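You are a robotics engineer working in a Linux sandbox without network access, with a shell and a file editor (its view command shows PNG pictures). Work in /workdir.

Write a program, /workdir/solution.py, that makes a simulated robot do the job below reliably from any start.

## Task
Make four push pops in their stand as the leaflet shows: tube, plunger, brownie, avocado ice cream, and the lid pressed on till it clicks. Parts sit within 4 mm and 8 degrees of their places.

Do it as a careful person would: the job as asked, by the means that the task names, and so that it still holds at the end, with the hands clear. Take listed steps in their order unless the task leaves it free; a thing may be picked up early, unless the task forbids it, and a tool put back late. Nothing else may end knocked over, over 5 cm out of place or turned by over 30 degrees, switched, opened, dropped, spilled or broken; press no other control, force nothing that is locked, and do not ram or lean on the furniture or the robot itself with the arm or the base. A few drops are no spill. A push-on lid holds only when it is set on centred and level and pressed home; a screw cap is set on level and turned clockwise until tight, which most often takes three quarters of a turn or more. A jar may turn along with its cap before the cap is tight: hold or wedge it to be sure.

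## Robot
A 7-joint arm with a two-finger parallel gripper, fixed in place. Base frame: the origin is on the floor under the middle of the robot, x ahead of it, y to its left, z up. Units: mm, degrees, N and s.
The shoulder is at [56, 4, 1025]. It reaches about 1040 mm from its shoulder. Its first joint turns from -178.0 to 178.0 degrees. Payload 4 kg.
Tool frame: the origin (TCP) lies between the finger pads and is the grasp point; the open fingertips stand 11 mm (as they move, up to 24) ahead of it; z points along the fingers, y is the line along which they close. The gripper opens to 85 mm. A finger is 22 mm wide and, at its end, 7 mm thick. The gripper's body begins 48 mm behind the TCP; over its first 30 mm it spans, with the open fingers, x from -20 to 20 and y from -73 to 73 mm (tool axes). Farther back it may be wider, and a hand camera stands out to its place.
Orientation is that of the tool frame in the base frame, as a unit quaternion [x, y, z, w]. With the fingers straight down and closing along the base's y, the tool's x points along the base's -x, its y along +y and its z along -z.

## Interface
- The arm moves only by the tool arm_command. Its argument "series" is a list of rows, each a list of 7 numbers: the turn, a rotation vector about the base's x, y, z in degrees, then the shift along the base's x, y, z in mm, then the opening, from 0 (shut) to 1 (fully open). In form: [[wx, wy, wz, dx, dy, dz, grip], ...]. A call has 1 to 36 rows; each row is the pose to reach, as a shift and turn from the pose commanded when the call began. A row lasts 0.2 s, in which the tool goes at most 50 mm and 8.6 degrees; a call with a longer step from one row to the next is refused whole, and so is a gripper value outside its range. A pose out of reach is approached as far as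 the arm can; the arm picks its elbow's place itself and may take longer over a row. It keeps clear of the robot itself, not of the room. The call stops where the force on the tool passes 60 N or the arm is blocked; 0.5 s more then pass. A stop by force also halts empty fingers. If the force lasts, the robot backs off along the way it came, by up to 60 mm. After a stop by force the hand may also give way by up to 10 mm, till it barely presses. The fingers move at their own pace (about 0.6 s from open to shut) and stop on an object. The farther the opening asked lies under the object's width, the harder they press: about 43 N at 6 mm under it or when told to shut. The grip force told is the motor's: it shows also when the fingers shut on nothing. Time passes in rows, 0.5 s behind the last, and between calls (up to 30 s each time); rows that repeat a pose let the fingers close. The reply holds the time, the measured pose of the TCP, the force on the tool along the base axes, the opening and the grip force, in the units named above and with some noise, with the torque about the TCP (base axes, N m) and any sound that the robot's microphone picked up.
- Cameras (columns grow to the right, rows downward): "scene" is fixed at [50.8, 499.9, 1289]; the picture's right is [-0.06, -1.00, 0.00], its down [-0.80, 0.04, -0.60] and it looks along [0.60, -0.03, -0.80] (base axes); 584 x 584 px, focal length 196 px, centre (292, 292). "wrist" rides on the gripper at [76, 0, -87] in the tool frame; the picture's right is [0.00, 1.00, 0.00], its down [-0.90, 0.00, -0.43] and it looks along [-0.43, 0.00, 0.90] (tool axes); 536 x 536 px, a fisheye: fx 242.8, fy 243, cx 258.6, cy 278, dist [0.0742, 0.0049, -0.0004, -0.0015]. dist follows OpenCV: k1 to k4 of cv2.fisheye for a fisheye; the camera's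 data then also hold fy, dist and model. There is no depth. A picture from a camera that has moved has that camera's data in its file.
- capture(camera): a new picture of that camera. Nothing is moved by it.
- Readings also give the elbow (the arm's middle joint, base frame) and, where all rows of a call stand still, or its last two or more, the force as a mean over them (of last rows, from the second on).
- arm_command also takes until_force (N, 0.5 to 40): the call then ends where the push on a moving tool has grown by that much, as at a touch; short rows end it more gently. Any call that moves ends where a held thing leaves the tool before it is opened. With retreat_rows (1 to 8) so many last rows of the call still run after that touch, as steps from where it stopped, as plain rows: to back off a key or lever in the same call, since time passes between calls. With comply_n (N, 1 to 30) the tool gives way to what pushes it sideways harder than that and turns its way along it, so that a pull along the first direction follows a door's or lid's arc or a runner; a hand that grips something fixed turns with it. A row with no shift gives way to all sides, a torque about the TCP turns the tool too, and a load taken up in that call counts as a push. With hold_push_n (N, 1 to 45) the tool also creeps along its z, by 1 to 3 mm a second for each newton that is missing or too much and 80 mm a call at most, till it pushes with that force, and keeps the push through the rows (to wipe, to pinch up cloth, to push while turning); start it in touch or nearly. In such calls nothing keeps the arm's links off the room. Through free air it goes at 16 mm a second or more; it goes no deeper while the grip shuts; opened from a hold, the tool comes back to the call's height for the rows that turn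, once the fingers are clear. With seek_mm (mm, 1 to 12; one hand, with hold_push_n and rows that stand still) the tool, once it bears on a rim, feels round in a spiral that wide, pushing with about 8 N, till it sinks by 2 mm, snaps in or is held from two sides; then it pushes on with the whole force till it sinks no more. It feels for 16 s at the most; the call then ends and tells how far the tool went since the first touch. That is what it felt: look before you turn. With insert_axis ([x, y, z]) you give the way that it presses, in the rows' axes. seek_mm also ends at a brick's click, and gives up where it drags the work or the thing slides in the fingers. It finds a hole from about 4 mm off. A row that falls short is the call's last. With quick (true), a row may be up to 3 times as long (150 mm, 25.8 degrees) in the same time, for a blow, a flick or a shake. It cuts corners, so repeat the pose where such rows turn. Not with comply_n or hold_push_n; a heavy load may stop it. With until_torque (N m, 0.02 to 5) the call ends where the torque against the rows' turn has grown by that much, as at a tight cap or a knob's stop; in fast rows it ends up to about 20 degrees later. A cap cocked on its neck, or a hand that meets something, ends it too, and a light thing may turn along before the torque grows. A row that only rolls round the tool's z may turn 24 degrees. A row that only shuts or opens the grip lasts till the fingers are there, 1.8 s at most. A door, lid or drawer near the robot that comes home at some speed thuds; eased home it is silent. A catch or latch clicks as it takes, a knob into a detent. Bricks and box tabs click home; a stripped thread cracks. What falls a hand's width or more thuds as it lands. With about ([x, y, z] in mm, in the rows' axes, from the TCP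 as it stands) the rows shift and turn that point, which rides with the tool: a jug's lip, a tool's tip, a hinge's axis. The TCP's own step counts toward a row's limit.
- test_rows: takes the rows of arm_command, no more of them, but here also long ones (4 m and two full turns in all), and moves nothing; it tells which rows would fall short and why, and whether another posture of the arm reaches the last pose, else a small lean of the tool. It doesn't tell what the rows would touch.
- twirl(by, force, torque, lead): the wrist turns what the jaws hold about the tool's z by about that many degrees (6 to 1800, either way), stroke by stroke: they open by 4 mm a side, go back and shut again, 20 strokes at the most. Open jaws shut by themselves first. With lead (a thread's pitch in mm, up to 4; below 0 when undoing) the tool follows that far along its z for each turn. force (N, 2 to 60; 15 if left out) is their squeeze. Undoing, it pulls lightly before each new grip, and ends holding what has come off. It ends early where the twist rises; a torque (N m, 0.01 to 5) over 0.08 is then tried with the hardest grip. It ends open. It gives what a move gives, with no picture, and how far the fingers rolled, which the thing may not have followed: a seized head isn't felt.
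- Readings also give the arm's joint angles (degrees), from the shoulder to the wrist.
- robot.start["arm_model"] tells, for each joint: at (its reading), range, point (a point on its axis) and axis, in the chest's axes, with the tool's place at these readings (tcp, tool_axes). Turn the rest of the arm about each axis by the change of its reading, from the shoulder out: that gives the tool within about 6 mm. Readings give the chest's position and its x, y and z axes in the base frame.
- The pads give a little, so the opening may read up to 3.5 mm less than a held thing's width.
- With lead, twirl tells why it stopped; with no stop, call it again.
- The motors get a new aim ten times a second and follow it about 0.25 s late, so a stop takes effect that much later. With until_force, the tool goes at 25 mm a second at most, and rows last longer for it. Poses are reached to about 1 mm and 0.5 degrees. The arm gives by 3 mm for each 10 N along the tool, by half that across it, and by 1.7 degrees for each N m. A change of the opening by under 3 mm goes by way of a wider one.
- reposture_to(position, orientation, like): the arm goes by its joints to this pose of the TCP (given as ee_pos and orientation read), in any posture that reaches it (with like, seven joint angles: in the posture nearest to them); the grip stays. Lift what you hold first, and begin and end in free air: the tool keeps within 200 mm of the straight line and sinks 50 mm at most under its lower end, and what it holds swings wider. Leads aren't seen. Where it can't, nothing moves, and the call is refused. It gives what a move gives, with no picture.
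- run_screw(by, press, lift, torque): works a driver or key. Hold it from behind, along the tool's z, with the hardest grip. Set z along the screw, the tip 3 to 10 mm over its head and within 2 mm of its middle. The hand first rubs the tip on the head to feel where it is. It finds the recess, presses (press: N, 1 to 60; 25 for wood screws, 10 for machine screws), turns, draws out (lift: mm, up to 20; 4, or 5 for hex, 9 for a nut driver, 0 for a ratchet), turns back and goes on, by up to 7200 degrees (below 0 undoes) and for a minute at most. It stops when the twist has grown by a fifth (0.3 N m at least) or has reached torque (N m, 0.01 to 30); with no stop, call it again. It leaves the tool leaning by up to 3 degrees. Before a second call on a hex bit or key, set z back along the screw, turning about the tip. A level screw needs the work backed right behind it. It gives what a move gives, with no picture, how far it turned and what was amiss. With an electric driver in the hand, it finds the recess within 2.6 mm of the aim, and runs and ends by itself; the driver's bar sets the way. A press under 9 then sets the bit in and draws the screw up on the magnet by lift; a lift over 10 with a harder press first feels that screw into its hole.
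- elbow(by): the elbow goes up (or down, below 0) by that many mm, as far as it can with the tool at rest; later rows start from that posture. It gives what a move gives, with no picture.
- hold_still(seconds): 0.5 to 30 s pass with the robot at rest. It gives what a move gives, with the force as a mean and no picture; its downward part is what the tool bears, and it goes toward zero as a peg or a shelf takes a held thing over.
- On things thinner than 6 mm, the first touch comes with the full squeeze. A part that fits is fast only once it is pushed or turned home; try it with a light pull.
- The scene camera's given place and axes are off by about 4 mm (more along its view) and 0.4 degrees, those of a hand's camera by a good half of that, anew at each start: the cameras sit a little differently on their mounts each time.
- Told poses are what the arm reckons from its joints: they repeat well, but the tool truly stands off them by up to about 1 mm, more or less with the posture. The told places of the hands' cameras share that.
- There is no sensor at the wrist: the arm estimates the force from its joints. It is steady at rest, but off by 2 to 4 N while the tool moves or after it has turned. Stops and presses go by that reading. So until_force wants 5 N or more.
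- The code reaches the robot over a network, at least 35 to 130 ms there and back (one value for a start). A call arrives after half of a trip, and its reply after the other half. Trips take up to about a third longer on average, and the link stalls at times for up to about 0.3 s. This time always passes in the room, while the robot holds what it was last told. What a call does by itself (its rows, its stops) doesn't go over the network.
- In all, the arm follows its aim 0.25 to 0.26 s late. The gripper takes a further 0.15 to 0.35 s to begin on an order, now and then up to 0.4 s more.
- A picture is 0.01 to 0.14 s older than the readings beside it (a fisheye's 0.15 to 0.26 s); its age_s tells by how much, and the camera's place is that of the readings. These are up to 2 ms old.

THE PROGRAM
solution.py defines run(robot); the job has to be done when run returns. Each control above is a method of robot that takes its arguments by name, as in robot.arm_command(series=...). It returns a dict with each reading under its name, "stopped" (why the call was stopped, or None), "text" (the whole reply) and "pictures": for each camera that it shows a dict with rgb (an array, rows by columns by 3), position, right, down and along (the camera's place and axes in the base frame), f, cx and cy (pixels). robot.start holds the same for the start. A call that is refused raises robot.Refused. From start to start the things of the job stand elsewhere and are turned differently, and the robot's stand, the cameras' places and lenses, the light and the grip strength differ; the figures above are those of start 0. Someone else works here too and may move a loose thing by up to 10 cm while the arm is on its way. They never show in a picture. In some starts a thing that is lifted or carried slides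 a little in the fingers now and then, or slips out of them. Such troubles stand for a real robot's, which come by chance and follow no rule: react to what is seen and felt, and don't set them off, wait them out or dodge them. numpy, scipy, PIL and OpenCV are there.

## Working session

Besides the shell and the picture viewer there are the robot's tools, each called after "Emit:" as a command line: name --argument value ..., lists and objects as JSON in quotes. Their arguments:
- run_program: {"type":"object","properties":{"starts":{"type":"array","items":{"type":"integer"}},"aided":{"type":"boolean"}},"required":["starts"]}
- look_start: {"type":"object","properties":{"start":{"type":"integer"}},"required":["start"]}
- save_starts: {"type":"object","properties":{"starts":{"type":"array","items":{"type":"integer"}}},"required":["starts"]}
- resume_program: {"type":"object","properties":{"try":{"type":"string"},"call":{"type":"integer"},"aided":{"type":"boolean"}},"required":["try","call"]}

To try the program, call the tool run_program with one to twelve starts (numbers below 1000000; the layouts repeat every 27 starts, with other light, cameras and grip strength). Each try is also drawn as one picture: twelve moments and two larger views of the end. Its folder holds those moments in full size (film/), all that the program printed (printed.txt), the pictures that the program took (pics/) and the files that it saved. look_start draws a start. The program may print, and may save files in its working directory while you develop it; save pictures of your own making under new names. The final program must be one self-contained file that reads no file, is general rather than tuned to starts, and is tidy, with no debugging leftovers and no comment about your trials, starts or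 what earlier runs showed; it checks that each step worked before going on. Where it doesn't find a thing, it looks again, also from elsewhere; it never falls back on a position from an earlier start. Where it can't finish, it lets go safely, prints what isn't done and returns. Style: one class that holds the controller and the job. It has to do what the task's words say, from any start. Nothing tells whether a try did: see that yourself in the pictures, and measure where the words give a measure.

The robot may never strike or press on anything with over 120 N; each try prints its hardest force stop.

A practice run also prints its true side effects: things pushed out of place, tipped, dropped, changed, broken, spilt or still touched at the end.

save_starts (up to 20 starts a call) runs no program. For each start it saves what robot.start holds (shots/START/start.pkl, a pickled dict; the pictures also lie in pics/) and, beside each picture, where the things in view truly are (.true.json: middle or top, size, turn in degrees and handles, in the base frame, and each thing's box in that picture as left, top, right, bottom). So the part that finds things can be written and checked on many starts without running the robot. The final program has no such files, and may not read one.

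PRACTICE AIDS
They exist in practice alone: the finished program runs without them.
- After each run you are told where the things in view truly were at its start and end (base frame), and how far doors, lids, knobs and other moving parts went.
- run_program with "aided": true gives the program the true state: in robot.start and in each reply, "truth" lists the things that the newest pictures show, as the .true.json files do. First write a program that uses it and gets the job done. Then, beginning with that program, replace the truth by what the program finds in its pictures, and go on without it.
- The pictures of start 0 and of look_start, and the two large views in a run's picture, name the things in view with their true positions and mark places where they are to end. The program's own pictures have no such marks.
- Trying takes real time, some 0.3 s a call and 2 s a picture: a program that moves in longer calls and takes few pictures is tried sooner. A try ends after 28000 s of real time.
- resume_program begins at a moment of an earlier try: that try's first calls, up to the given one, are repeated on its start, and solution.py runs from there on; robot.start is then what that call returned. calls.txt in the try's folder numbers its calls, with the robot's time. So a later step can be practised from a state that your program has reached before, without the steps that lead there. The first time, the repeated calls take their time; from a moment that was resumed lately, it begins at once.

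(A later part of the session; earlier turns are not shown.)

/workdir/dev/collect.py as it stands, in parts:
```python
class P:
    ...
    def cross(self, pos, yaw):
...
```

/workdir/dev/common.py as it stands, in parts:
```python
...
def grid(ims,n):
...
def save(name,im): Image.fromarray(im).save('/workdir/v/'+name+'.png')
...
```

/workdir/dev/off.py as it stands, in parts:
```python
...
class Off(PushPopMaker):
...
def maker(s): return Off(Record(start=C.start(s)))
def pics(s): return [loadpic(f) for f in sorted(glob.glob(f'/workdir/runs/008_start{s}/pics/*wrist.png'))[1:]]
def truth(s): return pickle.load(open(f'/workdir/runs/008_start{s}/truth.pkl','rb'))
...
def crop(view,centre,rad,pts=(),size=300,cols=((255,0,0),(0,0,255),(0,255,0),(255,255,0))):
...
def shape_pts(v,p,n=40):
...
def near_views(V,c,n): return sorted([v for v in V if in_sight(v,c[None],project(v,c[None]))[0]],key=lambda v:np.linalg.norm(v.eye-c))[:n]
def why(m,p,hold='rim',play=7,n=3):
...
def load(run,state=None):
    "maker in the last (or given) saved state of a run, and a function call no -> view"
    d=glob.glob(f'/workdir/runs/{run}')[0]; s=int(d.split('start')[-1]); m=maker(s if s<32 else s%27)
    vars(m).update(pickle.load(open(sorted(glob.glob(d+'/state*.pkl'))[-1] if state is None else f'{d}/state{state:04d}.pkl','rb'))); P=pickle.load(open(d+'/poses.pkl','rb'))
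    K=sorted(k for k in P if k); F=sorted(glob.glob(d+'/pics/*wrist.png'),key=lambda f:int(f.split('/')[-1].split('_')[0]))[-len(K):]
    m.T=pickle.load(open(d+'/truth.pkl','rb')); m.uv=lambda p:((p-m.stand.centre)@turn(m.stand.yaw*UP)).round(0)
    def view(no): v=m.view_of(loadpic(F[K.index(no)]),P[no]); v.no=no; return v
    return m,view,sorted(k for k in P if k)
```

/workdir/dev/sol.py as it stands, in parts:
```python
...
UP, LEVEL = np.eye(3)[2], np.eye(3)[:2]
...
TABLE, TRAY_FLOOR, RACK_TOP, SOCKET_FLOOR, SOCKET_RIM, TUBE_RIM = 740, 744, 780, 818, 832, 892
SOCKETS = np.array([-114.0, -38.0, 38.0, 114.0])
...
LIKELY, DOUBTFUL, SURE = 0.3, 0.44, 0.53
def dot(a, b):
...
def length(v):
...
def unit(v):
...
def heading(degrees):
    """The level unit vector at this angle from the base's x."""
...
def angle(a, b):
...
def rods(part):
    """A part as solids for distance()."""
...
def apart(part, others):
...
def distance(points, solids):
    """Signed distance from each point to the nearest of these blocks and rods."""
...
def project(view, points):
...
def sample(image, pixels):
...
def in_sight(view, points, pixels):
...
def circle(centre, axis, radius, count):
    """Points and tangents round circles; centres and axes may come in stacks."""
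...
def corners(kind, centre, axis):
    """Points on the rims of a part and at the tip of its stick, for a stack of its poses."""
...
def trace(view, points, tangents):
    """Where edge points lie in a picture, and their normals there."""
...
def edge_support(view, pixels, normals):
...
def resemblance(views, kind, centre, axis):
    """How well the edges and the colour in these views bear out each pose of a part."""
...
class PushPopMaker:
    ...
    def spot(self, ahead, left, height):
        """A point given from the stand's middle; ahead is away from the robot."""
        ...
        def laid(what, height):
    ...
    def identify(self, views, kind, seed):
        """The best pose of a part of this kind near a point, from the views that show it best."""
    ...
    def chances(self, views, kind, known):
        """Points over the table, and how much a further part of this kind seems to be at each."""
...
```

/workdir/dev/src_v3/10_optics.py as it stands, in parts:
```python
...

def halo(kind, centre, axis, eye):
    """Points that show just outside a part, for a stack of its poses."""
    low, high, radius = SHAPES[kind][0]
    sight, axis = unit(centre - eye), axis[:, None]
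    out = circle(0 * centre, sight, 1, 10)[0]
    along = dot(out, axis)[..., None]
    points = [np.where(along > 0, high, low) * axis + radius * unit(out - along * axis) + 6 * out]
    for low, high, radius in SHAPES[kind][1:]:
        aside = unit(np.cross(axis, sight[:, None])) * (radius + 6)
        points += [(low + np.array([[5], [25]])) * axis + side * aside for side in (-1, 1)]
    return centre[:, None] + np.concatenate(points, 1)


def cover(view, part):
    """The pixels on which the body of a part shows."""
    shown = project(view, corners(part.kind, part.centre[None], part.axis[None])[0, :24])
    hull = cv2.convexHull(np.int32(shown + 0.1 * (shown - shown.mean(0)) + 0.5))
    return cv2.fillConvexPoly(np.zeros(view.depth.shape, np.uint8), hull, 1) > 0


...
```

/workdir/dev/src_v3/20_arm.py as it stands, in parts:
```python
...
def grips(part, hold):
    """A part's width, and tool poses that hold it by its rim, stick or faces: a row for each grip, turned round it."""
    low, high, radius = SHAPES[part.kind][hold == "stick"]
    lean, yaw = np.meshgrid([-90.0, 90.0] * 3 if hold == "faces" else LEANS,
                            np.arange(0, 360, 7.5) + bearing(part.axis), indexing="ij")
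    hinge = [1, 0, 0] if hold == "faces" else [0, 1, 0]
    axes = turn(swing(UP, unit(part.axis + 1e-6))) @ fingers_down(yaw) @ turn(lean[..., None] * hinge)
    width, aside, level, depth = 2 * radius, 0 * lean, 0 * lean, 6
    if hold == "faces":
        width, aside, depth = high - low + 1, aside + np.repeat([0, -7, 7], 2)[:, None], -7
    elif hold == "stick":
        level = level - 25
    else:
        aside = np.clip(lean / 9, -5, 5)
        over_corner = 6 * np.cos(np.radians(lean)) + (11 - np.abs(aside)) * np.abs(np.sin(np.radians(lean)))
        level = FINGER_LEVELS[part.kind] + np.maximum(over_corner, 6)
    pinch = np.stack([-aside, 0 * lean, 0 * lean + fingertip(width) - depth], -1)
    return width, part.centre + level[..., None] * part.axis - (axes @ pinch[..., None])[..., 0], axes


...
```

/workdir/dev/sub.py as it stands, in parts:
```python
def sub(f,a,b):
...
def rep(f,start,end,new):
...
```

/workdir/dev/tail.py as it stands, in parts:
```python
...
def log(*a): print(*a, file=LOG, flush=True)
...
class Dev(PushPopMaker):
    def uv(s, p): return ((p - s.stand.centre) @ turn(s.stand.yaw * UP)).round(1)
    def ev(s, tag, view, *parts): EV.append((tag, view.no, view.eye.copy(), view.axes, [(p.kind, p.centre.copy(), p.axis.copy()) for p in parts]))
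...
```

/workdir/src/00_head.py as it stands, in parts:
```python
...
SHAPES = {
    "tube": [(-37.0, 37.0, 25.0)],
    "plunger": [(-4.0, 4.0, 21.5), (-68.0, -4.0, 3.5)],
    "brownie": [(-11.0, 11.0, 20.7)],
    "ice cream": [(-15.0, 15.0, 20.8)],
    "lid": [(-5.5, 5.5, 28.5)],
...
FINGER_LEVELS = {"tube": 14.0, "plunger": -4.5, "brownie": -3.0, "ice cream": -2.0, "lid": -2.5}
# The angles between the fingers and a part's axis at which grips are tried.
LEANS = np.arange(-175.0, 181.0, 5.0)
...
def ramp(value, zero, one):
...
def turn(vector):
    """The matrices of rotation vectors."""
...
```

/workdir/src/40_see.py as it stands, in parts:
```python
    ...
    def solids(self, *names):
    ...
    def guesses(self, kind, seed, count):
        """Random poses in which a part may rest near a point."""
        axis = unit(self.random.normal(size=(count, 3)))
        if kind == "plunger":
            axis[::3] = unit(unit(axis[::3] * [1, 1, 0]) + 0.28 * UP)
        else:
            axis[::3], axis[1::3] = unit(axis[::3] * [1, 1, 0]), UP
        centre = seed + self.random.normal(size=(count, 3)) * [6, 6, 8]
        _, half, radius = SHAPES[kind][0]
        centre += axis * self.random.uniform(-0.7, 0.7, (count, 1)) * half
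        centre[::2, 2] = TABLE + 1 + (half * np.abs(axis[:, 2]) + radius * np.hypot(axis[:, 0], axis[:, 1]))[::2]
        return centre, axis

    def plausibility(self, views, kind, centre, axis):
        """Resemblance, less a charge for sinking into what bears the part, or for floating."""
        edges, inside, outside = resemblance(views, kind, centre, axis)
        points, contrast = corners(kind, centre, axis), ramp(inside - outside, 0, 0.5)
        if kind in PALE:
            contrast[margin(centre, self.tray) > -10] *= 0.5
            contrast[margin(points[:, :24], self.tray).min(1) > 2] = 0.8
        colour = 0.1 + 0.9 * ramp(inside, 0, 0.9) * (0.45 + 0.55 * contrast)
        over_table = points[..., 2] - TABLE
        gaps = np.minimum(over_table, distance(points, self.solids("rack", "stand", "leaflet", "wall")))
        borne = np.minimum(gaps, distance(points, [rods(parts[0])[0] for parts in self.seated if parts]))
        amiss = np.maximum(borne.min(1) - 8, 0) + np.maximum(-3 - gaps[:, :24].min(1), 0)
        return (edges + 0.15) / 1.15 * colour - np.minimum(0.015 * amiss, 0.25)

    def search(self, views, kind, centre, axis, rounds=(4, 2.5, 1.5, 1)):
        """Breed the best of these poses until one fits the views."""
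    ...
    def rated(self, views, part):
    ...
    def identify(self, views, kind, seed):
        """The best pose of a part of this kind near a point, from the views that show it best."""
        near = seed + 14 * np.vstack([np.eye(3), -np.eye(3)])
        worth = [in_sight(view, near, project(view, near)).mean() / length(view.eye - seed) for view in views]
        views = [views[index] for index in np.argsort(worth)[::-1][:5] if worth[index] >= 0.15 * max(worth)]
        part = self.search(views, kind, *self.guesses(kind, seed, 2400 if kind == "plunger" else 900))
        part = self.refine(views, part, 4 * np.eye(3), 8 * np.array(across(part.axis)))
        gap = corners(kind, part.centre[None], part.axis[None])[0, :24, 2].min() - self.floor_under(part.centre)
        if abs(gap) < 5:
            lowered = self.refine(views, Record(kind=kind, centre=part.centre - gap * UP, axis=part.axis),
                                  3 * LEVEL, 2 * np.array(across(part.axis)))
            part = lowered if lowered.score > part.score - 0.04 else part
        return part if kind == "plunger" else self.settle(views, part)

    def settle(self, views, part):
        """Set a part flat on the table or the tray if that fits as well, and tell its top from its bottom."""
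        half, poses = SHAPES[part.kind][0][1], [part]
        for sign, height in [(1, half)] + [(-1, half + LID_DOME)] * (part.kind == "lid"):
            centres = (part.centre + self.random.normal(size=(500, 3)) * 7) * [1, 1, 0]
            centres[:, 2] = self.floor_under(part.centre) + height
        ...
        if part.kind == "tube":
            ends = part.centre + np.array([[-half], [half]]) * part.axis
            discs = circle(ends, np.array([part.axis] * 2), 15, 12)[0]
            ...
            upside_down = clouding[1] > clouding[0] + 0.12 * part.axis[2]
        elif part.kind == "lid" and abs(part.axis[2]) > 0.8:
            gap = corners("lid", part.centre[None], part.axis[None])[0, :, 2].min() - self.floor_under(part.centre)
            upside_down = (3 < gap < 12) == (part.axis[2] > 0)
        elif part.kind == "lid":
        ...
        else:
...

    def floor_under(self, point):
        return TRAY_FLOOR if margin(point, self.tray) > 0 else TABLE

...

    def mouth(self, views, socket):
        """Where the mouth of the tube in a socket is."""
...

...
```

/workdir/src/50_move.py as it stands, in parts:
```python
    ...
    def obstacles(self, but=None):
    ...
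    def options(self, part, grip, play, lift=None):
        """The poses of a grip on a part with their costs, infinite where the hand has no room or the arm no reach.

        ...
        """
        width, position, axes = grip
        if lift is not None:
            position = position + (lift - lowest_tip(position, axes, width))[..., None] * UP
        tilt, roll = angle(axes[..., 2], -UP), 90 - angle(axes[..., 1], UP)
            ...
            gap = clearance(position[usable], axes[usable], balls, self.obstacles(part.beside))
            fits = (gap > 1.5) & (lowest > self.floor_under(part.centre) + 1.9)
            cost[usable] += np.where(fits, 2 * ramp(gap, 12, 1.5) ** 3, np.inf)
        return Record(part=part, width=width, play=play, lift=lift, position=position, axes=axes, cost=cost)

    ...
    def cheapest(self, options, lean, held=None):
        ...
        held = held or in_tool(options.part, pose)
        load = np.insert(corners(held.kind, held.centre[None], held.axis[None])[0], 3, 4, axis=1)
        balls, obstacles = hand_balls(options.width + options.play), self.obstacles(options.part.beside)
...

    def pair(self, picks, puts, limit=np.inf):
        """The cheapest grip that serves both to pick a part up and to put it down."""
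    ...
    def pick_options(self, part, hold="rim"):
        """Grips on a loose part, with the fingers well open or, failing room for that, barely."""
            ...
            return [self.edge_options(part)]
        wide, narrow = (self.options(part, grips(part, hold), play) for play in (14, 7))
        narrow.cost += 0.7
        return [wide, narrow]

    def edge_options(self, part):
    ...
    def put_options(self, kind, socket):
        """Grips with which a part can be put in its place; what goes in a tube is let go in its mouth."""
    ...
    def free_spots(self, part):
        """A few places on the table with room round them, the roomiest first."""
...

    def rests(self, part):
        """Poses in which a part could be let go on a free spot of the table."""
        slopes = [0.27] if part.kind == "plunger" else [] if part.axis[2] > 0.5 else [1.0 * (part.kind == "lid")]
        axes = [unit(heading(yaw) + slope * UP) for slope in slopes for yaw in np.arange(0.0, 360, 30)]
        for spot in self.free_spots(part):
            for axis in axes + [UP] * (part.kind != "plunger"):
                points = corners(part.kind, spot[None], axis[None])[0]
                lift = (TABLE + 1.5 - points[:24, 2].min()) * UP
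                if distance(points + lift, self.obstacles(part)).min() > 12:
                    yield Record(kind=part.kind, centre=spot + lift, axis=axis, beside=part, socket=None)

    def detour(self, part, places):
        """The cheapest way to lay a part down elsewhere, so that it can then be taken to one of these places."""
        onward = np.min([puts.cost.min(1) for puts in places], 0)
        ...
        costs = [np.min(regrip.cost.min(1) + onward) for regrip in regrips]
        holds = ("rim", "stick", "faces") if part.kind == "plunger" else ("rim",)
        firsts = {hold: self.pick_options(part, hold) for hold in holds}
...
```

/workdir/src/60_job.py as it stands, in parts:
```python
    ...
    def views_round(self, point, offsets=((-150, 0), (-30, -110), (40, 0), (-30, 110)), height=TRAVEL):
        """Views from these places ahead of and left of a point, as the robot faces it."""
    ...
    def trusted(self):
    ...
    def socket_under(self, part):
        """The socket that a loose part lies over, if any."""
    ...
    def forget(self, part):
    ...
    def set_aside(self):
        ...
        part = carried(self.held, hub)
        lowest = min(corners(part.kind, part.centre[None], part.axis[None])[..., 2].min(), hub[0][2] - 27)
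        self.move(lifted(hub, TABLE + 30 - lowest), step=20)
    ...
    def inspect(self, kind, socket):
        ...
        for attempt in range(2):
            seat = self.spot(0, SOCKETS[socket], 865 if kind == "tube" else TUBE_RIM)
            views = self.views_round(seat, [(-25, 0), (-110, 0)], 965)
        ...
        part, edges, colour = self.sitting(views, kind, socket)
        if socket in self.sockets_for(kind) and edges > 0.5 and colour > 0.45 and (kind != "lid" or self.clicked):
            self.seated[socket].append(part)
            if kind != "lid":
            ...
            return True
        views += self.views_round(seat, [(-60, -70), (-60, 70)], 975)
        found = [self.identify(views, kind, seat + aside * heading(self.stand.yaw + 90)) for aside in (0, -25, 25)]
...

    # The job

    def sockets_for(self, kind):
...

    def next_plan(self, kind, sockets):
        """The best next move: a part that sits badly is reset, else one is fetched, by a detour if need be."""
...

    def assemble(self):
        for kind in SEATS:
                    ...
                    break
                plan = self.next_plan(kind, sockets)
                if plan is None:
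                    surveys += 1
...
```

View /workdir/v/a.png

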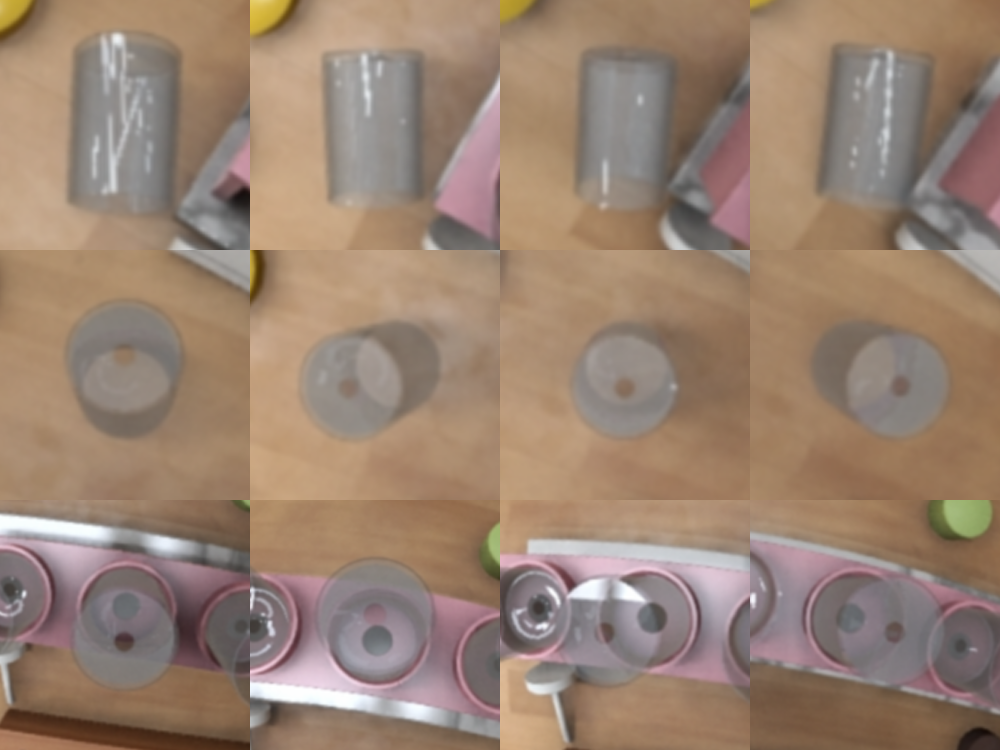

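```bash
cd /workdir/dev; export OMP_NUM_THREADS=1; cat > t44.py <<'E'
from off import *
import re
def feats(views,part):
    ends=part.centre+np.array([[-36],[36]])*part.axis; ax=np.array([part.axis]*2)
    H=[];Cl=[];W=[]
    for v in views:
        pts,tan=circle(ends,ax,4.5,12); px,nm=trace(v,pts,tan); d=circle(ends,ax,13,12)[0]
        W.append(in_sight(v,pts,px).all()*dot(unit(v.eye-ends),part.axis)**2*(300/length(v.eye-part.centre))**2)
        H.append(edge_support(v,px,nm).mean(1)); Cl.append(sample(v.wood[1]-v.tone[...,1],project(v,d)).mean(1))
    W=np.array(W)+1e-9; return (W*H).sum(0)/W.sum(0),(W*Cl).sum(0)/W.sum(0)
for run in sys.argv[1:]:
    d='/workdir/runs/'+run; EV=pickle.load(open(d+'/ev.pkl','rb')); m,view,nos=load(run,int(sorted(glob.glob(d+'/state*.pkl'))[0][-8:-4]))
    groups={}
    for tag,no,eye,axes,parts in EV:
        if tag in('stock','seat') and no<700:
            for k,c,a in parts:
                if k=='tube': groups.setdefault((tag,*c.round(3)),[c,a,[]])[2].append(no)
    cache={}; out=[]
    for key,(c,a,ns) in groups.items():
        ns=[n for n in ns if n<ns[0]+40]; P=Record(kind='tube',centre=c,axis=a)
        t=[t for t in m.T[ns[-1]] if 'tube' in t['name'] and length(t['centre']-c)<8]
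        if not t: continue
        V=near_views([cache.get(n) or cache.setdefault(n,view(n)) for n in ns],c,5)
        if len(cache)>25: cache.clear()
        h,cl=feats(V,P); out.append(f"{key[0][:2]}{ns[-1]} T{t[0]['tilt']} h{h} c{cl}")
    print(run,' | '.join(out))
E
python t44.py 018_start24 018_start26 018_start18 017_start7
```

```text
018_start24 st39 T0 h[0.42 0.04] c[0.28 0.11] | st39 T0 h[0.39 0.01] c[0.27 0.13] | st39 T0 h[ 0.38 -0.01] c[0.27 0.11] | st39 T0 h[0.38 0.06] c[0.27 0.17] | se79 T0 h[ 0.75 -0.06] c[0.38 0.3 ] | st112 T90 h[-0.05  0.18] c[0.3 0.3] | se146 T0 h[ 0.76 -0.  ] c[0.42 0.35] | se181 T0 h[0.78 0.  ] c[0.39 0.32] | st209 T90 h[ 0.01 -0.1 ] c[0.31 0.3 ] | st245 T90 h[-0.12 -0.06] c[0.27 0.32] | st278 T90 h[ 0.06 -0.07] c[0.32 0.36] | se351 T180 h[0.1  0.34] c[0.44 0.44] | se391 T180 h[0.15 0.2 ] c[0.45 0.44] | se433 T180 h[0.05 0.39] c[0.44 0.44] | se479 T180 h[0.01 0.59] c[0.44 0.44]
018_start26 st39 T0 h[ 0.21 -0.04] c[0.28 0.16] | st39 T0 h[0.47 0.  ] c[0.27 0.13] | st39 T0 h[ 0.42 -0.04] c[0.27 0.16] | st39 T0 h[ 0.36 -0.01] c[0.22 0.09] | st72 T90 h[ 0.02 -0.04] c[0.31 0.32] | se106 T0 h[0.76 0.04] c[0.42 0.34] | se143 T0 h[0.72 0.02] c[0.42 0.34] | se176 T0 h[0.79 0.07] c[0.42 0.37] | st212 T90 h[-0.07  0.19] c[0.31 0.31] | st212 T90 h[-0.07  0.23] c[0.32 0.32] | st260 T90 h[-0.05  0.13] c[0.32 0.32] | se266 T0 h[0.77 0.1 ] c[0.42 0.37] | se278 T0 h[0.68 0.06] c[0.42 0.34] | se302 T0 h[0.7  0.05] c[0.43 0.34] | st344 T90 h[-0.11  0.19] c[0.32 0.31] | se350 T0 h[0.79 0.06] c[0.42 0.37]
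018_start18 st39 T0 h[0.49 0.07] c[0.26 0.15] | st39 T0 h[ 0.37 -0.04] c[0.26 0.12] | st39 T0 h[ 0.34 -0.06] c[0.27 0.16] | st39 T0 h[ 0.37 -0.1 ] c[0.25 0.15] | st108 T0 h[0.26 0.01] c[0.29 0.14] | st108 T0 h[ 0.41 -0.04] c[0.27 0.16] | st108 T0 h[ 0.15 -0.03] c[0.26 0.16] | se189 T0 h[0.77 0.05] c[0.4  0.33] | st229 T0 h[ 0.36 -0.  ] c[0.31 0.19] | st269 T0 h[0.26 0.03] c[0.3  0.19] | st302 T0 h[0.16 0.07] c[0.29 0.19] | st371 T0 h[ 0.21 -0.04] c[0.26 0.17] | se377 T0 h[0.78 0.  ] c[0.4  0.33] | st477 T0 h[0.41 0.03] c[0.29 0.18] | se483 T0 h[ 0.74 -0.04] c[0.4  0.33] | st578 T0 h[0.52 0.03] c[0.3  0.21] | se620 T0 h[0.78 0.01] c[0.4  0.34] | st699 T90 h[-0.16  0.09] c[0.3  0.35]
017_start7 st39 T0 h[0.36 0.03] c[0.26 0.22] | st39 T0 h[ 0.29 -0.01] c[0.28 0.16] | st39 T0 h[ 0.37 -0.02] c[0.26 0.11] | st39 T0 h[0.31 0.  ] c[0.26 0.13] | se73 T0 h[0.75 0.04] c[0.39 0.33] | se106 T0 h[0.73 0.02] c[0.4  0.33] | se139 T0 h[ 0.69 -0.01] c[0.41 0.33] | se172 T0 h[0.72 0.02] c[0.42 0.35]
```

```bash
cd /workdir/dev; export OMP_NUM_THREADS=1; cat > t45.py <<'E'
from off import *
ims=[]
for run,lo,hi,k,c in [('018_start24',532,546,'plunger',(-57,109,760)),('018_start11',687,701,'plunger',(-129,348,750)),('018_start18',384,395,'tube',(-8,-48,853)),('018_start11',388,440,'plunger',(245,415,761))]:
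    st=min(s for s in [int(f[-8:-4]) for f in glob.glob(f'/workdir/runs/{run}/state*')] if s>lo)
    m,view,nos=load(run,st); c=m.spot(*c); A=[view(n) for n in nos if lo<=n<=hi]; V=near_views(A,c,4)
    best=max((m.identify(V,k,c+d) for d in ([0,0,0],[25,0,0],[-25,0,0],[0,25,0],[0,-25,0])),key=lambda p:p.score)
    pts,ch=m.chances(A,k,[p for p in m.parts() if length(p.centre-best.centre)>25])
    print(run,len(A),m.uv(best.centre),round(angle(best.axis,UP)),round(best.score,2),resemblance(V,k,best.centre[None],best.axis[None]).ravel(),'chance',ch[length(pts-best.centre)<45].max().round(2),ch.max().round(2))
    ims+=[crop(v,c,70,[],200) for v in V]+[crop(V[0],c,70,[shape_pts(V[0],best)],200)]
save('a',grid(ims,5))
E
python t45.py; sed -n '/DROP #685/,/PLAN #9/p' ../runs/018_start11/log.txt | grep -E "PLAN|found|STOCK" | cut -c1-120 | head -8
```

```text
018_start24 4 [-62. 139. 762.] 77 0.54 [0.47 1.07 0.15] chance 0.4 0.4
018_start11 4 [-129.  349.  744.] 180 0.68 [0.63 0.95 0.1 ] chance 0.78 0.78
018_start18 4 [  9. -27. 779.] 90 0.48 [0.46 1.71 1.08] chance 0.06 1.07
018_start11 17 [245. 415. 762.] 74 0.62 [0.57 0.96 0.  ] chance 0.31 0.61
STOCK #700 4 missing [0, 1, 0, 0, 0] min score 0.34
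    found plunger [-128.8  348.6  745.1] tilt 3 sc 0.65 p[ -0.5  -0.2 776. ]/180
    found plunger [ 94.7 430.6 766.1] tilt 55 sc 0.34 
STOCK #736 12 missing [0, 1, 0, 0, 0] min score 0.65
PLAN #784 NONE 9s
STOCK #820 12 missing [0, 1, 0, 0, 0] min score 0.66
PLAN #868 NONE 12s
STOCK #904 12 missing [0, 1, 0, 0, 0] min score 0.39
```

View /workdir/v/a.png

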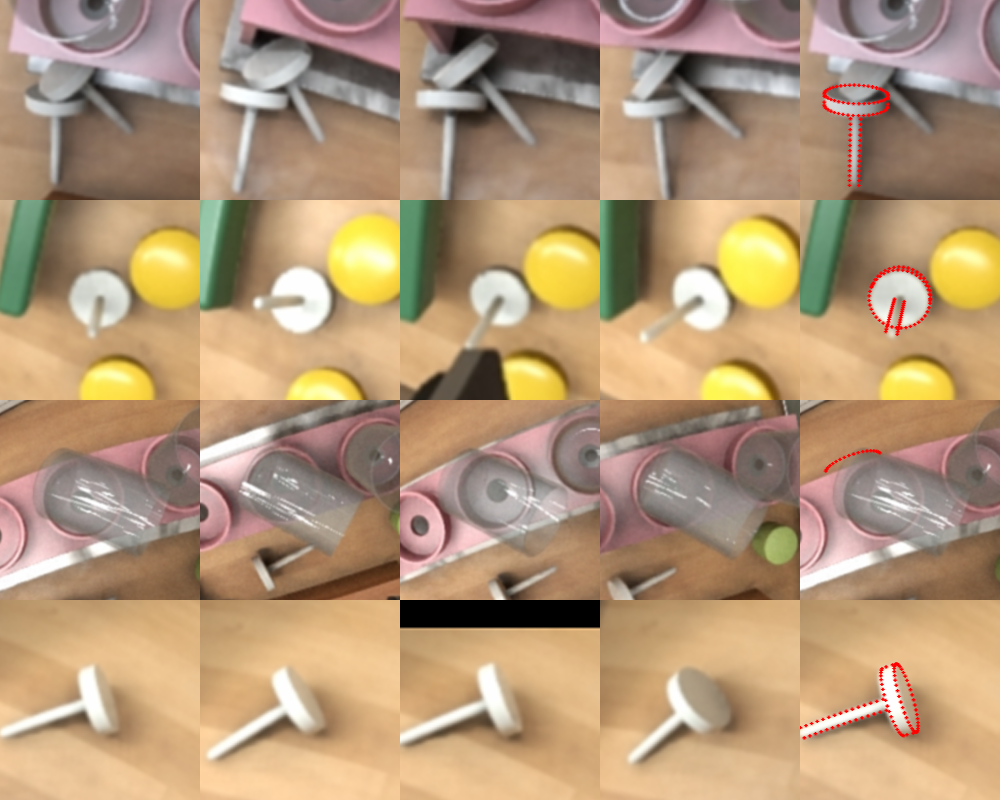

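```bash
cd /workdir; cat > /tmp/e.py <<'E'
import sys; sys.path.insert(0,'dev')
from sub import *
f='src/40_see.py'
sub(f,'''        amiss = np.maximum(borne.min(1) - 8, 0) + np.maximum(-3 - gaps[:, :24].min(1), 0)
''','''        sunk = -np.min([gaps[:, :24].min(1), over_table.min(1), distance(centre, self.solids("stand"))], 0)
        amiss = np.maximum(borne.min(1) - 8, 0) + np.maximum(sunk - 3, 0)
''')
rep(f,'''            ends = part.centre + np.array([[-half], [half]]) * part.axis''','''        elif part.kind == "lid" and abs''','''            upside_down = self.closed_on_top(views, part)
''')
sub(f,'''    def floor_under(self, point):''','''    def closed_on_top(self, views, tube):
        """Whether a tube's axis points to its floor, which has a small hole and clouds what is behind it."""
        ends, axes, signs = tube.centre + [[-36], [36]] * tube.axis, np.array([tube.axis] * 2), np.zeros(2)
        (holes, tangents), (discs, _) = circle(ends, axes, 4.5, 12), circle(ends, axes, 13, 12)
        for view in views:
            pixels, normals = trace(view, holes, tangents)
            clouding = view.wood[1] - sample(view.tone[..., 1], project(view, discs))
            facing = (unit(view.eye - tube.centre) @ tube.axis / length(view.eye - tube.centre)) ** 2
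            if in_sight(view, holes, pixels).all():
                signs += facing * (edge_support(view, pixels, normals) + 3 * clouding).mean(1)
        return signs[1] > signs[0]

    def floor_under(self, point):''')
f='src/60_job.py'
sub(f,'''        if socket in self.sockets_for(kind) and edges > 0.5 and colour > 0.45 and (kind != "lid" or self.clicked):
''','''        faulty = (kind == "lid" and not self.clicked) or (kind == "tube" and self.closed_on_top(views, part))
        if socket in self.sockets_for(kind) and edges > 0.5 and colour > 0.45 and not faulty:
''')
rep(f,'    def next_plan(','    def assemble(','''    def best_move(self, parts, kind, sockets):
        """The plan that takes one of these parts to a free socket, or by a detour if that is much easier."""
        blocked = [self.socket_under(part) for part in self.loose]
        places = [self.put_options(kind, socket) for socket in sockets if socket not in blocked]
        plan = self.plan(parts, places)
        if not places or (plan and plan.cost < 3.5):
            return plan
        for part in parts:
            detour = self.detour(part, places)
            if detour and (plan is None or detour.cost + 0.5 < plan.cost):
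                return detour
        return plan

    def next_plan(self, kind, sockets):
        """The best next move: a part that lies on the stand comes before those on the table."""
        parts = [part for part in self.loose if part.kind == kind]
        for part in parts:
            if self.socket_under(part) is not None:
                self.forget(part)
                plan = self.best_move([part], kind, sockets)
                self.loose.append(part)
                if plan:
                    return plan
        return self.best_move(parts, kind, sockets)

    def make_room(self, kind):
        """The plan that takes away a neighbour of a part which the hand can't get at."""
        gaps = [(length(other.centre - part.centre), other) for part in self.trusted() for other in self.trusted()
                if part.kind == kind != other.kind]
        for gap, other in sorted(gaps, key=lambda entry: entry[0]):
            plan = gap < 80 and self.detour(other, [self.put_options(other.kind, 0)])
            if plan:
                return plan
        return None

''')
sub(f,'plan = self.next_plan(kind, sockets)\n','plan = self.next_plan(kind, sockets) or (self.make_room(kind) if surveys else None)\n')
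f='src/50_move.py'
sub(f,'''        width, position, axes = grip
''','''        width, position, axes = grip
        play = min(play, 85 - width)
''')
sub(f,'''holds = ("rim", "stick", "faces") if part.kind == "plunger" else ("rim",)''','''holds = {"plunger": ("rim", "stick", "faces"), "lid": ("rim",)}.get(part.kind, ("rim", "faces"))''')
rep(f,'    def rests(','    def detour(','''    def rests(self, part):
        """Poses in which a part could be let go over a free spot of the table; a slanting lid is to fall flat."""
        slopes = [0.27] if part.kind == "plunger" else [] if part.axis[2] > 0.8 else [0.6 * (part.kind == "lid")]
        axes = [unit(heading(yaw) + slope * UP) for slope in slopes for yaw in np.arange(0.0, 360, 30)]
        for spot in self.free_spots(part):
            for axis in axes + [UP] * (part.kind != "plunger"):
                points = corners(part.kind, spot[None], axis[None])[0]
                fall = FALL if part.kind == "lid" and axis is not UP else 1.5
                lift = (TABLE + fall - points[:24, 2].min()) * UP
                if distance(points + lift, self.obstacles(part)).min() > 12:
                    yield Record(kind=part.kind, centre=spot + lift, axis=axis, beside=part, socket=None)

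''')
E
python /tmp/e.py; ./build.sh; cd dev; export OMP_NUM_THREADS=1; cat > t46.py <<'E'
from off import *
def show(m,p): print('   ',None if p is None else (p.pick.part.kind,m.uv(p.pick.part.centre),p.put.part.socket,round(p.cost,1),'w',p.pick.width,p.pick.play,'tilts',round(angle(p.pick.pose[1][:,2],-UP)),round(angle(p.put.pose[1][:,2],-UP)),'axis',round(angle(p.put.part.axis,UP))))
def after(run,n): return load(run,min(s for s in [int(f[-8:-4]) for f in glob.glob(f'/workdir/runs/{run}/state*')] if s>=n))
if __name__=='__main__':
  sol.FALL=1.5
  for run,n,k in [('018_start23',741,'brownie'),('018_start26',176,'tube')]:
    m,view,nos=after(run,n); print(run); p=m.next_plan(k,m.sockets_for(k)); show(m,p)
    if p: m.forget(p.pick.part.beside); show(m,m.next_plan(k,m.sockets_for(k)))
    for q in m.loose:
        if q.kind==k: why(m,q,'rim',n=1); why(m,q,'faces',n=1) if abs(q.axis[2])<.5 else 0
  m,view,nos=after('018_start24',357); q=[p for p in m.loose if p.kind=='tube'][-1]; V=[view(n) for n in nos if 345<=n<=357]; print(m.closed_on_top(V,q)); q.axis=-UP; show(m,m.next_plan('tube',m.sockets_for('tube')))
  q.centre=m.spot(130,191,777); show(m,m.next_plan('tube',m.sockets_for('tube')))
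  m,view,nos=after('018_start11',784); q=[p for p in m.loose if p.kind=='plunger' and p.score>.6][0]; q.axis=-UP; q.centre[2]=744; show(m,m.next_plan('plunger',m.sockets_for('plunger')))
  m,view,nos=after('018_start9',1310)
  for f in (1.5,15,30,50): sol.FALL=f; print(f); show(m,m.next_plan('lid',m.sockets_for('lid')))
E
python t46.py; python t45.py
```

```text
018_start23
    None
  rim tilt 31 cam -180 {'rack': 5.8, 'parts': 1.4} [ -56.   47.   -0.  101.  -22.   59. -106.]
  rim tilt 5 cam 179 {'rack': 1.3, 'parts': 4.5} [ -46.   39.   -0.  111.    6.   34. -139.]
  rim tilt 25 cam 169 {'stand': 6.6, 'rack': -12.0, 'parts': -5.4} [-11.  37.  -0. 128.  45.  33. 139.]
  faces tilt 15 cam -99 {'stand': 1.7, 'rack': -11.7, 'parts': -0.5, 'room': 5.7} [ -17.   29.   -0.  135.   50.   19. -129.]
018_start26
    None
  rim tilt 23 cam 75 {'stand': -5.7, 'rack': -5.8, 'parts': 3.0} [ 25.  38.  -0. 120.  72.  -2.  23.]
  faces tilt 53 cam -15 {'rack': -0.2, 'parts': -2.7, 'room': -4.0} [ 16.  56.  -0. 144.  12. -71.   5.]
True
    None
    ('tube', array([130., 191., 777.]), None, np.float64(2.6), 'w', 50.0, 14, 'tilts', 40, 50, 'axis', 90)
    None
1.5
    ('lid', array([  7., 186., 751.]), 2, np.float64(0.2), 'w', 57.0, 14, 'tilts', 12, 0, 'axis', 0)
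15
    ('lid', array([  7., 186., 751.]), 2, np.float64(0.2), 'w', 57.0, 14, 'tilts', 12, 0, 'axis', 0)
30
    ('lid', array([  7., 186., 751.]), 2, np.float64(0.2), 'w', 57.0, 14, 'tilts', 12, 0, 'axis', 0)
50
    ('lid', array([  7., 186., 751.]), 2, np.float64(0.2), 'w', 57.0, 14, 'tilts', 12, 0, 'axis', 0)
018_start24 4 [-62. 139. 762.] 77 0.54 [0.47 1.07 0.15] chance 0.4 0.4
018_start11 4 [-129.  349.  744.] 180 0.68 [0.63 0.95 0.1 ] chance 0.78 0.78Traceback (most recent call last):
  File "/workdir/dev/t45.py", line 8, in <module>
    print(run,len(A),m.uv(best.centre),round(angle(best.axis,UP)),round(best.score,2),resemblance(V,k,best.centre[None],best.axis[None]).ravel(),'chance',ch[length(pts-best.centre)<45].max().round(2),ch.max().round(2))
                                                                                                                                                          ~~~~~~~~~~~~~~~~~~~~~~~~~~~~~~~~~~^^
    return umr_maximum(a, axis, None, out, keepdims, initial, where)
ValueError: zero-size array to reduction operation maximum which has no identity
```

```bash
cd /workdir; cat > /tmp/e.py <<'E'
import sys; sys.path.insert(0,'dev')
from sub import *
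f='src/50_move.py'
sub(f,'''            fits = (gap > 1.5) & (lowest > self.floor_under(part.centre) + 1.9)
            cost[usable] += np.where(fits, 2 * ramp(gap, 12, 1.5) ** 3, np.inf)
''','''            fits = (gap > -1) & (lowest > self.floor_under(part.centre) + 1.9)
            cost[usable] += np.where(fits, np.interp(gap, [-1, 1.4, 1.5, 4, 7, 12], [12, 8, 2, 0.9, 0.2, 0]), np.inf)
        cost += np.interp(play, [4, 7, 9], [6, 0.7, 0])
''')
sub(f,'''        wide, narrow = (self.options(part, grips(part, hold), play) for play in (14, 7))
        narrow.cost += 0.7
        return [wide, narrow]
''','''        return [self.options(part, grips(part, hold), play) for play in (14, 7, 4)]
''')
rep(f,'    def rests(','','''    def laid(self, part, spot, axis):
        """A part as it is let go on a spot of the table."""
        lowest = corners(part.kind, spot[None], axis[None])[0, :24, 2].min()
        return Record(kind=part.kind, centre=spot + (TABLE + 1.5 - lowest) * UP, axis=axis, beside=part, socket=None)

    def rests(self, part):
        """Poses in which a part could rest on a free spot of the table."""
        slopes = [0.27] if part.kind == "plunger" else [] if part.axis[2] > 0.8 else [99 * (part.kind == "lid")]
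        axes = [unit(heading(yaw) + slope * UP) for slope in slopes for yaw in np.arange(0.0, 360, 30)]
        axes += [UP] * (part.kind != "plunger" and part.axis[2] > -0.5)
        rests, obstacles = [self.laid(part, spot, axis) for spot in self.free_spots(part) for axis in axes], self.obstacles(part)
        return [rest for rest in rests if distance(corners(rest.kind, rest.centre[None], rest.axis[None]), obstacles).min() > 12]

    def detour(self, part, places):
        """The cheapest way to lay a part down elsewhere, so that it can then be taken to one of these places.

        A part that is upside down is let go as soon as it can topple the rest of the way.
        """
        onward = np.min([puts.cost.min(1) for puts in places], 0)
        regrips = [self.options(rest, grips(rest, "rim"), 20) for rest in self.rests(part)]
        costs = [np.min(regrip.cost.min(1) + onward) for regrip in regrips]
        firsts = {hold: self.pick_options(part, hold) for hold in HOLDS[part.kind]}
        topple = TOPPLES[part.kind] if part.axis[2] < -0.5 else 0
        best = None
        for cost, regrip in sorted(zip(costs, regrips), key=lambda entry: entry[0])[:16]:
            if (best and cost > best.cost - 0.3) or not any(self.pair(regrip, puts, cost + 1) for puts in places):
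                continue
            rest = regrip.part
            rest = self.laid(part, rest.centre, turn(topple * unit(np.cross(UP, rest.axis))) @ rest.axis)
            for hold, choices in firsts.items():
                puts = self.options(rest, grips(rest, hold), 16)
                for picks in choices:
                    plan = self.pair(picks, puts, 2 * (best.cost - cost) if best else np.inf)
                    if plan:
                        best, plan.cost = plan, plan.cost / 2 + cost
        return best

''')
sub('src/00_head.py','# The angles between the fingers','''# By what a part may be held to shift it on the table.
HOLDS = {"tube": ("rim", "foot", "faces"), "plunger": ("rim", "stick", "faces"), "brownie": ("rim", "foot", "faces"),
         "ice cream": ("rim", "foot", "faces"), "lid": ("rim", "foot")}
# How far from its resting pose a part that is being turned over may be let go.
TOPPLES = {"tube": 25.0, "plunger": 40.0, "lid": 70.0}
# The angles between the fingers''')
sub('src/20_arm.py','''    low, high, radius = SHAPES[part.kind][hold == "stick"]
''','''    if hold == "foot":
        return grips(Record(kind=part.kind, centre=part.centre, axis=-part.axis), "rim")
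    low, high, radius = SHAPES[part.kind][hold == "stick"]
''')
sub('src/20_arm.py','''"""A part's width, and tool poses that hold it by its rim, stick or faces: a row for each grip, turned round it."""''','''"""A part's width, and tool poses that hold it so: a row for each grip, turned round the part's axis."""''')
E
python /tmp/e.py; ./build.sh; cd dev; export OMP_NUM_THREADS=1; grep NONE ../runs/018_start9/log.txt | head -1
python - <<'E'
from sub import *
rep('t46.py',"  m,view,nos=after('018_start9',1310)",'','''  m,view,nos=after('018_start9',1360); t=time.time(); show(m,m.next_plan('lid',m.sockets_for('lid'))); print(time.time()-t)
  m,view,nos=after('018_start26',176); show(m,m.make_room('tube'))
''')
sub('t45.py',"ch[length(pts-best.centre)<45].max()","ch[length(pts-best.centre)<45].max(initial=0)")
E
python t46.py;  python t45.py
```

```text
PLAN #1391 NONE 15s
018_start23
018_start24 4 [-62. 139. 762.] 77 0.54 [0.47 1.07 0.15] chance 0.4 0.4
018_start11 4 [-129.  349.  744.] 180 0.68 [0.63 0.95 0.1 ] chance 0.78 0.78
018_start18 4 [ -1. -41. 859.] 6 0.36 [0.27 1.68 0.61] chance 0.0 1.07
018_start11 17 [245. 415. 762.] 74 0.62 [0.57 0.96 0.  ] chance 0.31 0.61Traceback (most recent call last):
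  File "/workdir/dev/t46.py", line 7, in <module>
    m,view,nos=after(run,n); print(run); p=m.next_plan(k,m.sockets_for(k)); show(m,p)
                                           ~~~~~~~~~~~^^^^^^^^^^^^^^^^^^^^
  File "/workdir/dev/sol.py", line 1633, in next_plan
    return self.best_move(parts, kind, sockets)
           ~~~~~~~~~~~~~~^^^^^^^^^^^^^^^^^^^^^^
  File "/workdir/dev/sol.py", line 1618, in best_move
    detour = self.detour(part, places)
  File "/workdir/dev/sol.py", line 1325, in detour
    regrips = [self.options(rest, grips(rest, "rim"), 20) for rest in self.rests(part)]
                                                                      ~~~~~~~~~~^^^^^^
  File "/workdir/dev/sol.py", line 1315, in rests
    axes += [UP] * (part.kind != "plunger" and part.axis[2] > -0.5)
            ~~~~~^~~~~~~~~~~~~~~~~~~~~~~~~~~~~~~~~~~~~~~~~~~~~~~~~~
TypeError: can't multiply sequence by non-int of type 'numpy.bool'
```

```bash
cd /workdir; cat > /tmp/e.py <<'E'
import sys; sys.path.insert(0,'dev')
from sub import *
f='src/50_move.py'
rep(f,'        slopes = [0.27]','    def detour(','''        axes = [UP] if part.kind != "plunger" and part.axis[2] > -0.5 else []
        if part.kind == "plunger" or part.axis[2] < 0.8:
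            slope = {"plunger": 0.27, "lid": 99}.get(part.kind, 0)
            axes += list(unit(heading(np.arange(0.0, 360, 30)) + slope * UP))
        rests = [self.laid(part, spot, axis) for spot in self.free_spots(part) for axis in axes]
        return [rest for rest in rests if distance(outer_points(rest), self.obstacles(part)).min() > 12]

''')
sub('src/10_optics.py','def halo(','''def outer_points(part):
    return corners(part.kind, part.centre[None], part.axis[None])[0]


def halo(''')
sub('src/10_optics.py','corners(part.kind, part.centre[None], part.axis[None])[0, :24]','outer_points(part)[:24]')
sub('src/40_see.py','corners(kind, part.centre[None], part.axis[None])[0, :24, 2]','outer_points(part)[:24, 2]')
sub('src/40_see.py','corners("lid", part.centre[None], part.axis[None])[0, :, 2]','outer_points(part)[:, 2]')
sub(f,'corners(held.kind, held.centre[None], held.axis[None])[0]','outer_points(held)')
sub('src/60_job.py','corners(part.kind, part.centre[None], part.axis[None])[..., 2]','outer_points(part)[:, 2]')
E
python /tmp/e.py; ./build.sh; cd dev; export OMP_NUM_THREADS=1; python t46.py
cat > t47.py <<'E'
from t46 import *
ims=[]
for lo,hi,c in [(384,395,(-8,-48,853)),(408,419,(-16,118,854))]:
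    m,view,nos=after('018_start18',hi); V=[view(n) for n in nos if lo<=n<=hi]; c=m.spot(*c)
    cen=c+m.random.normal(size=(4000,3))*1.5; ax=unit(m.random.normal(size=(4000,3)))
    p=m.rated(V,m.search(V,'tube',cen,ax,(1.5,1))); print(m.uv(p.centre),angle(p.axis,UP),p.score,resemblance(V,'tube',p.centre[None],p.axis[None]).ravel(),m.closed_on_top(V,p))
    ims+=[crop(v,c,70,[shape_pts(v,p)],240) for v in V]
save('a',grid(ims,4))
E
python t47.py
```

```text
018_start23
    ('brownie', array([-91., -39., 762.]), None, np.float64(4.8), 'w', 41.4, 7, 'tilts', 31, 40, 'axis', 0)
    ('brownie', array([ -98., -120.,  751.]), None, np.float64(4.0), 'w', 41.4, 14, 'tilts', 5, 5, 'axis', 0)
  rim tilt 5 cam 179 {'rack': 1.3, 'parts': 4.5} [ -46.   39.   -0.  111.    6.   34. -139.]
  rim tilt 25 cam 169 {'stand': 6.6, 'rack': -12.0, 'parts': -5.4} [-11.  37.  -0. 128.  45.  33. 139.]
  faces tilt 15 cam -99 {'stand': 1.7, 'rack': -11.7, 'parts': -0.5, 'room': 5.7} [ -17.   29.   -0.  135.   50.   19. -129.]
018_start26
    None
  rim tilt 23 cam 75 {'stand': -5.7, 'rack': -5.8, 'parts': 3.0} [ 25.  38.  -0. 120.  72.  -2.  23.]
  faces tilt 53 cam -15 {'rack': -0.2, 'parts': -2.7, 'room': -4.0} [ 16.  56.  -0. 144.  12. -71.   5.]
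True
    ('tube', array([ -0.,  38., 852.]), None, np.float64(2.2), 'w', 50.0, 14, 'tilts', 30, 35, 'axis', 115)
    ('tube', array([130., 191., 777.]), None, np.float64(2.2), 'w', 50.0, 14, 'tilts', 35, 30, 'axis', 115)
    ('plunger', array([-129.,  348.,  744.]), None, np.float64(1.5), 'w', 7.0, 14, 'tilts', 35, 30, 'axis', 115)
    ('lid', array([-129.,  252.,  752.]), None, np.float64(1.4), 'w', 57.0, 14, 'tilts', 65, 47, 'axis', 71)
25.950358152389526
    ('plunger', array([ -92., -122.,  762.]), None, np.float64(1.6), 'w', 7.0, 14, 'tilts', 18, 10, 'axis', 75)
[ -9. -49. 851.] 109.0361280011334 0.4266337637575517 [0.34 1.71 0.92] True
[-17. 118. 855.] 121.33921468664782 0.471306318779334 [0.4  1.8  0.61] True
```

View /workdir/v/a.png

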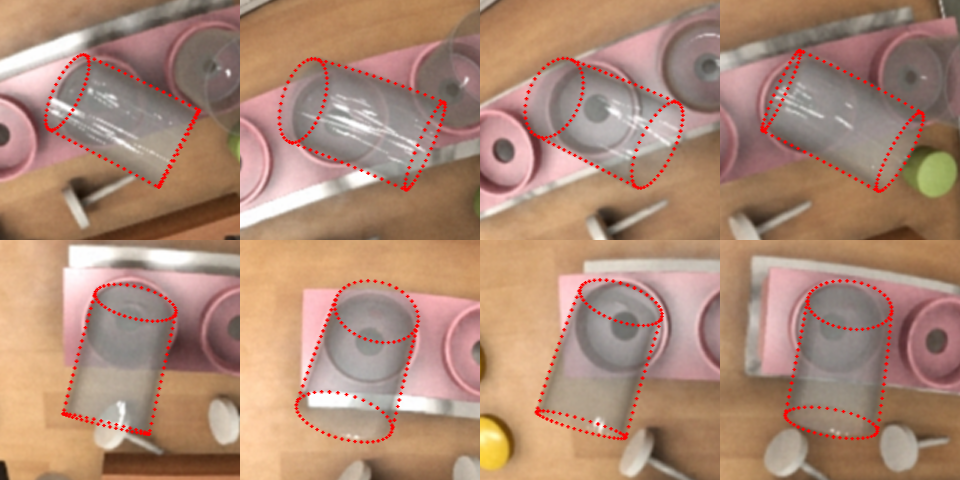

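```bash
cd /workdir; cat > /tmp/e.py <<'E'
import sys; sys.path.insert(0,'dev')
from sub import *
f='src/40_see.py'
sub(f,'''        centre[::2, 2] = TABLE + 1 + (half * np.abs(axis[:, 2]) + radius * np.hypot(axis[:, 0], axis[:, 1]))[::2]
''','''        if seed[2] < SOCKET_FLOOR:
            centre[::2, 2] = TABLE + 1 + (half * np.abs(axis[:, 2]) + radius * length(axis[:, :2]))[::2]
''')
sub(f,'''    def mouth(self, views, socket):''','''    def perched(self, views, kind, point):
        """A further part of this kind that lies on the stand or on a tube near this point, if there is one."""
        bare = []
        for view, points, tangents in map(self.stand_edges, views):
            dashes = project(view, points[:, None] + [[-4], [4]] * tangents[:, None])
            view.depth = cv2.polylines(view.depth.copy(), np.int32(dashes + 0.5), False, -3000, 2)
            bare.append(view)
        known = [other for other in self.parts() if other.kind == kind]
        tubes = [rods(parts[0])[0] for parts in self.seated if parts]
        found = [self.identify(bare, kind, seed) for seed in [point, *(point + 20 * heading(np.arange(0.0, 360, 60)))]]
        return max((part for part in found if apart(part, known) and distance(part.centre + 14 * UP, tubes) > -4
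                    and part.score > LIKELY), key=lambda part: part.score, default=None)

    def mouth(self, views, socket):''')
f='src/60_job.py'
rep(f,'''        views += self.views_round(seat, [(-60, -70)''','    # The job','''        part = self.perched(views + self.views_round(seat, [(-60, -70), (-60, 70)], 975), kind, seat)
        if part:
            self.loose.append(part)
        return part is not None

''')
sub(f,'865 if kind == "tube"','SEATS[kind] if kind == "tube"')
E
python /tmp/e.py; ./build.sh; cd dev; export OMP_NUM_THREADS=1
cat > t47.py <<'E'
from t46 import *
import re
for run in sys.argv[1:]:
    seen={}
    for l in open(f'/workdir/runs/{run}/log.txt'):
        r=re.match(r'\s*seat #(\d+) (.*) (\d) (STUCK|ABSENT)',l)
        if not r: continue
        hi,k,s=int(r[1]),r[2],int(r[3]); seen[k,s]=seen.get((k,s),0)+1
        if seen[k,s]>(2 if k=='tube' else 1) or hi>1300: continue
        m,view,nos=after(run,hi); m.loose=[p for p in m.loose if p.centre[2]<815 and p.score>.53]; V=[view(n) for n in nos if n<=hi][-4:] if 0 else [view(n) for n in [n for n in nos if n<=hi][-4:]]
        c=m.spot(0,SOCKETS[s],855 if k=='tube' else 892); p=m.perched(V,k,c)
        tr=[(m.uv(np.array(t['centre'])).tolist(),t['tilt']) for t in m.T[hi] if k in t['name'] and 'rack' not in t['name'] and length(t['centre']-c)<50 and t['tilt']>3]
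        print(run[4:],hi,k,s,p and (m.uv(p.centre).tolist(),round(angle(p.axis,UP)),round(float(p.score),2)),tr)
E
python t47.py 018_start18 018_start9 018_start25 > /tmp/a.txt & python t47.py 018_start26 017_start15 018_start17 >/tmp/b.txt; wait; cat /tmp/a.txt /tmp/b.txt; grep -c STUCK ../runs/01[4-7]*/log.txt | grep -v ":0"
```

```text
start18 120 tube 0 None []
start18 132 tube 1 ([-1.0, -41.0, 858.0], 3, 0.35) [([-10.0, -50.0, 854.0], 63)]
start18 144 tube 2 None []
start18 156 tube 3 None []
start18 383 tube 0 None []
start18 395 tube 1 ([-8.0, -49.0, 852.0], 110, 0.44) [([-8.0, -48.0, 853.0], 71)]
start18 407 tube 2 None []
start18 419 tube 3 ([3.0, 116.0, 857.0], 6, 0.38) [([-16.0, 118.0, 854.0], 59)]
start9 529 plunger 2 ([-0.0, 37.0, 890.0], 11, 0.7) [([4.0, 38.0, 858.0], 10)]
start9 1159 lid 0 None []
start9 1171 lid 1 None []
start9 1183 lid 2 None []
start25 419 plunger 0 ([3.0, -113.0, 885.0], 14, 0.41) []
start25 431 plunger 1 ([-1.0, -43.0, 877.0], 15, 0.38) []
start25 443 plunger 2 None []
start25 455 plunger 3 ([0.0, 111.0, 883.0], 12, 0.41) []
start26 272 tube 0 None []
start26 284 tube 1 None []
start26 296 tube 2 None []
start26 308 tube 3 None []
start26 356 tube 0 None []
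start15 506 plunger 0 ([-1.0, -113.0, 874.0], 14, 0.4) []
start17 687 plunger 0 ([3.0, -113.0, 884.0], 14, 0.35) []
start17 699 plunger 1 ([5.0, -42.0, 882.0], 19, 0.37) []
start17 711 plunger 2 None []
start17 723 plunger 3 ([2.0, 114.0, 883.0], 10, 0.4) []
../runs/014_start5/log.txt:1
../runs/017_start15/log.txt:1
../runs/017_start18/log.txt:1
```

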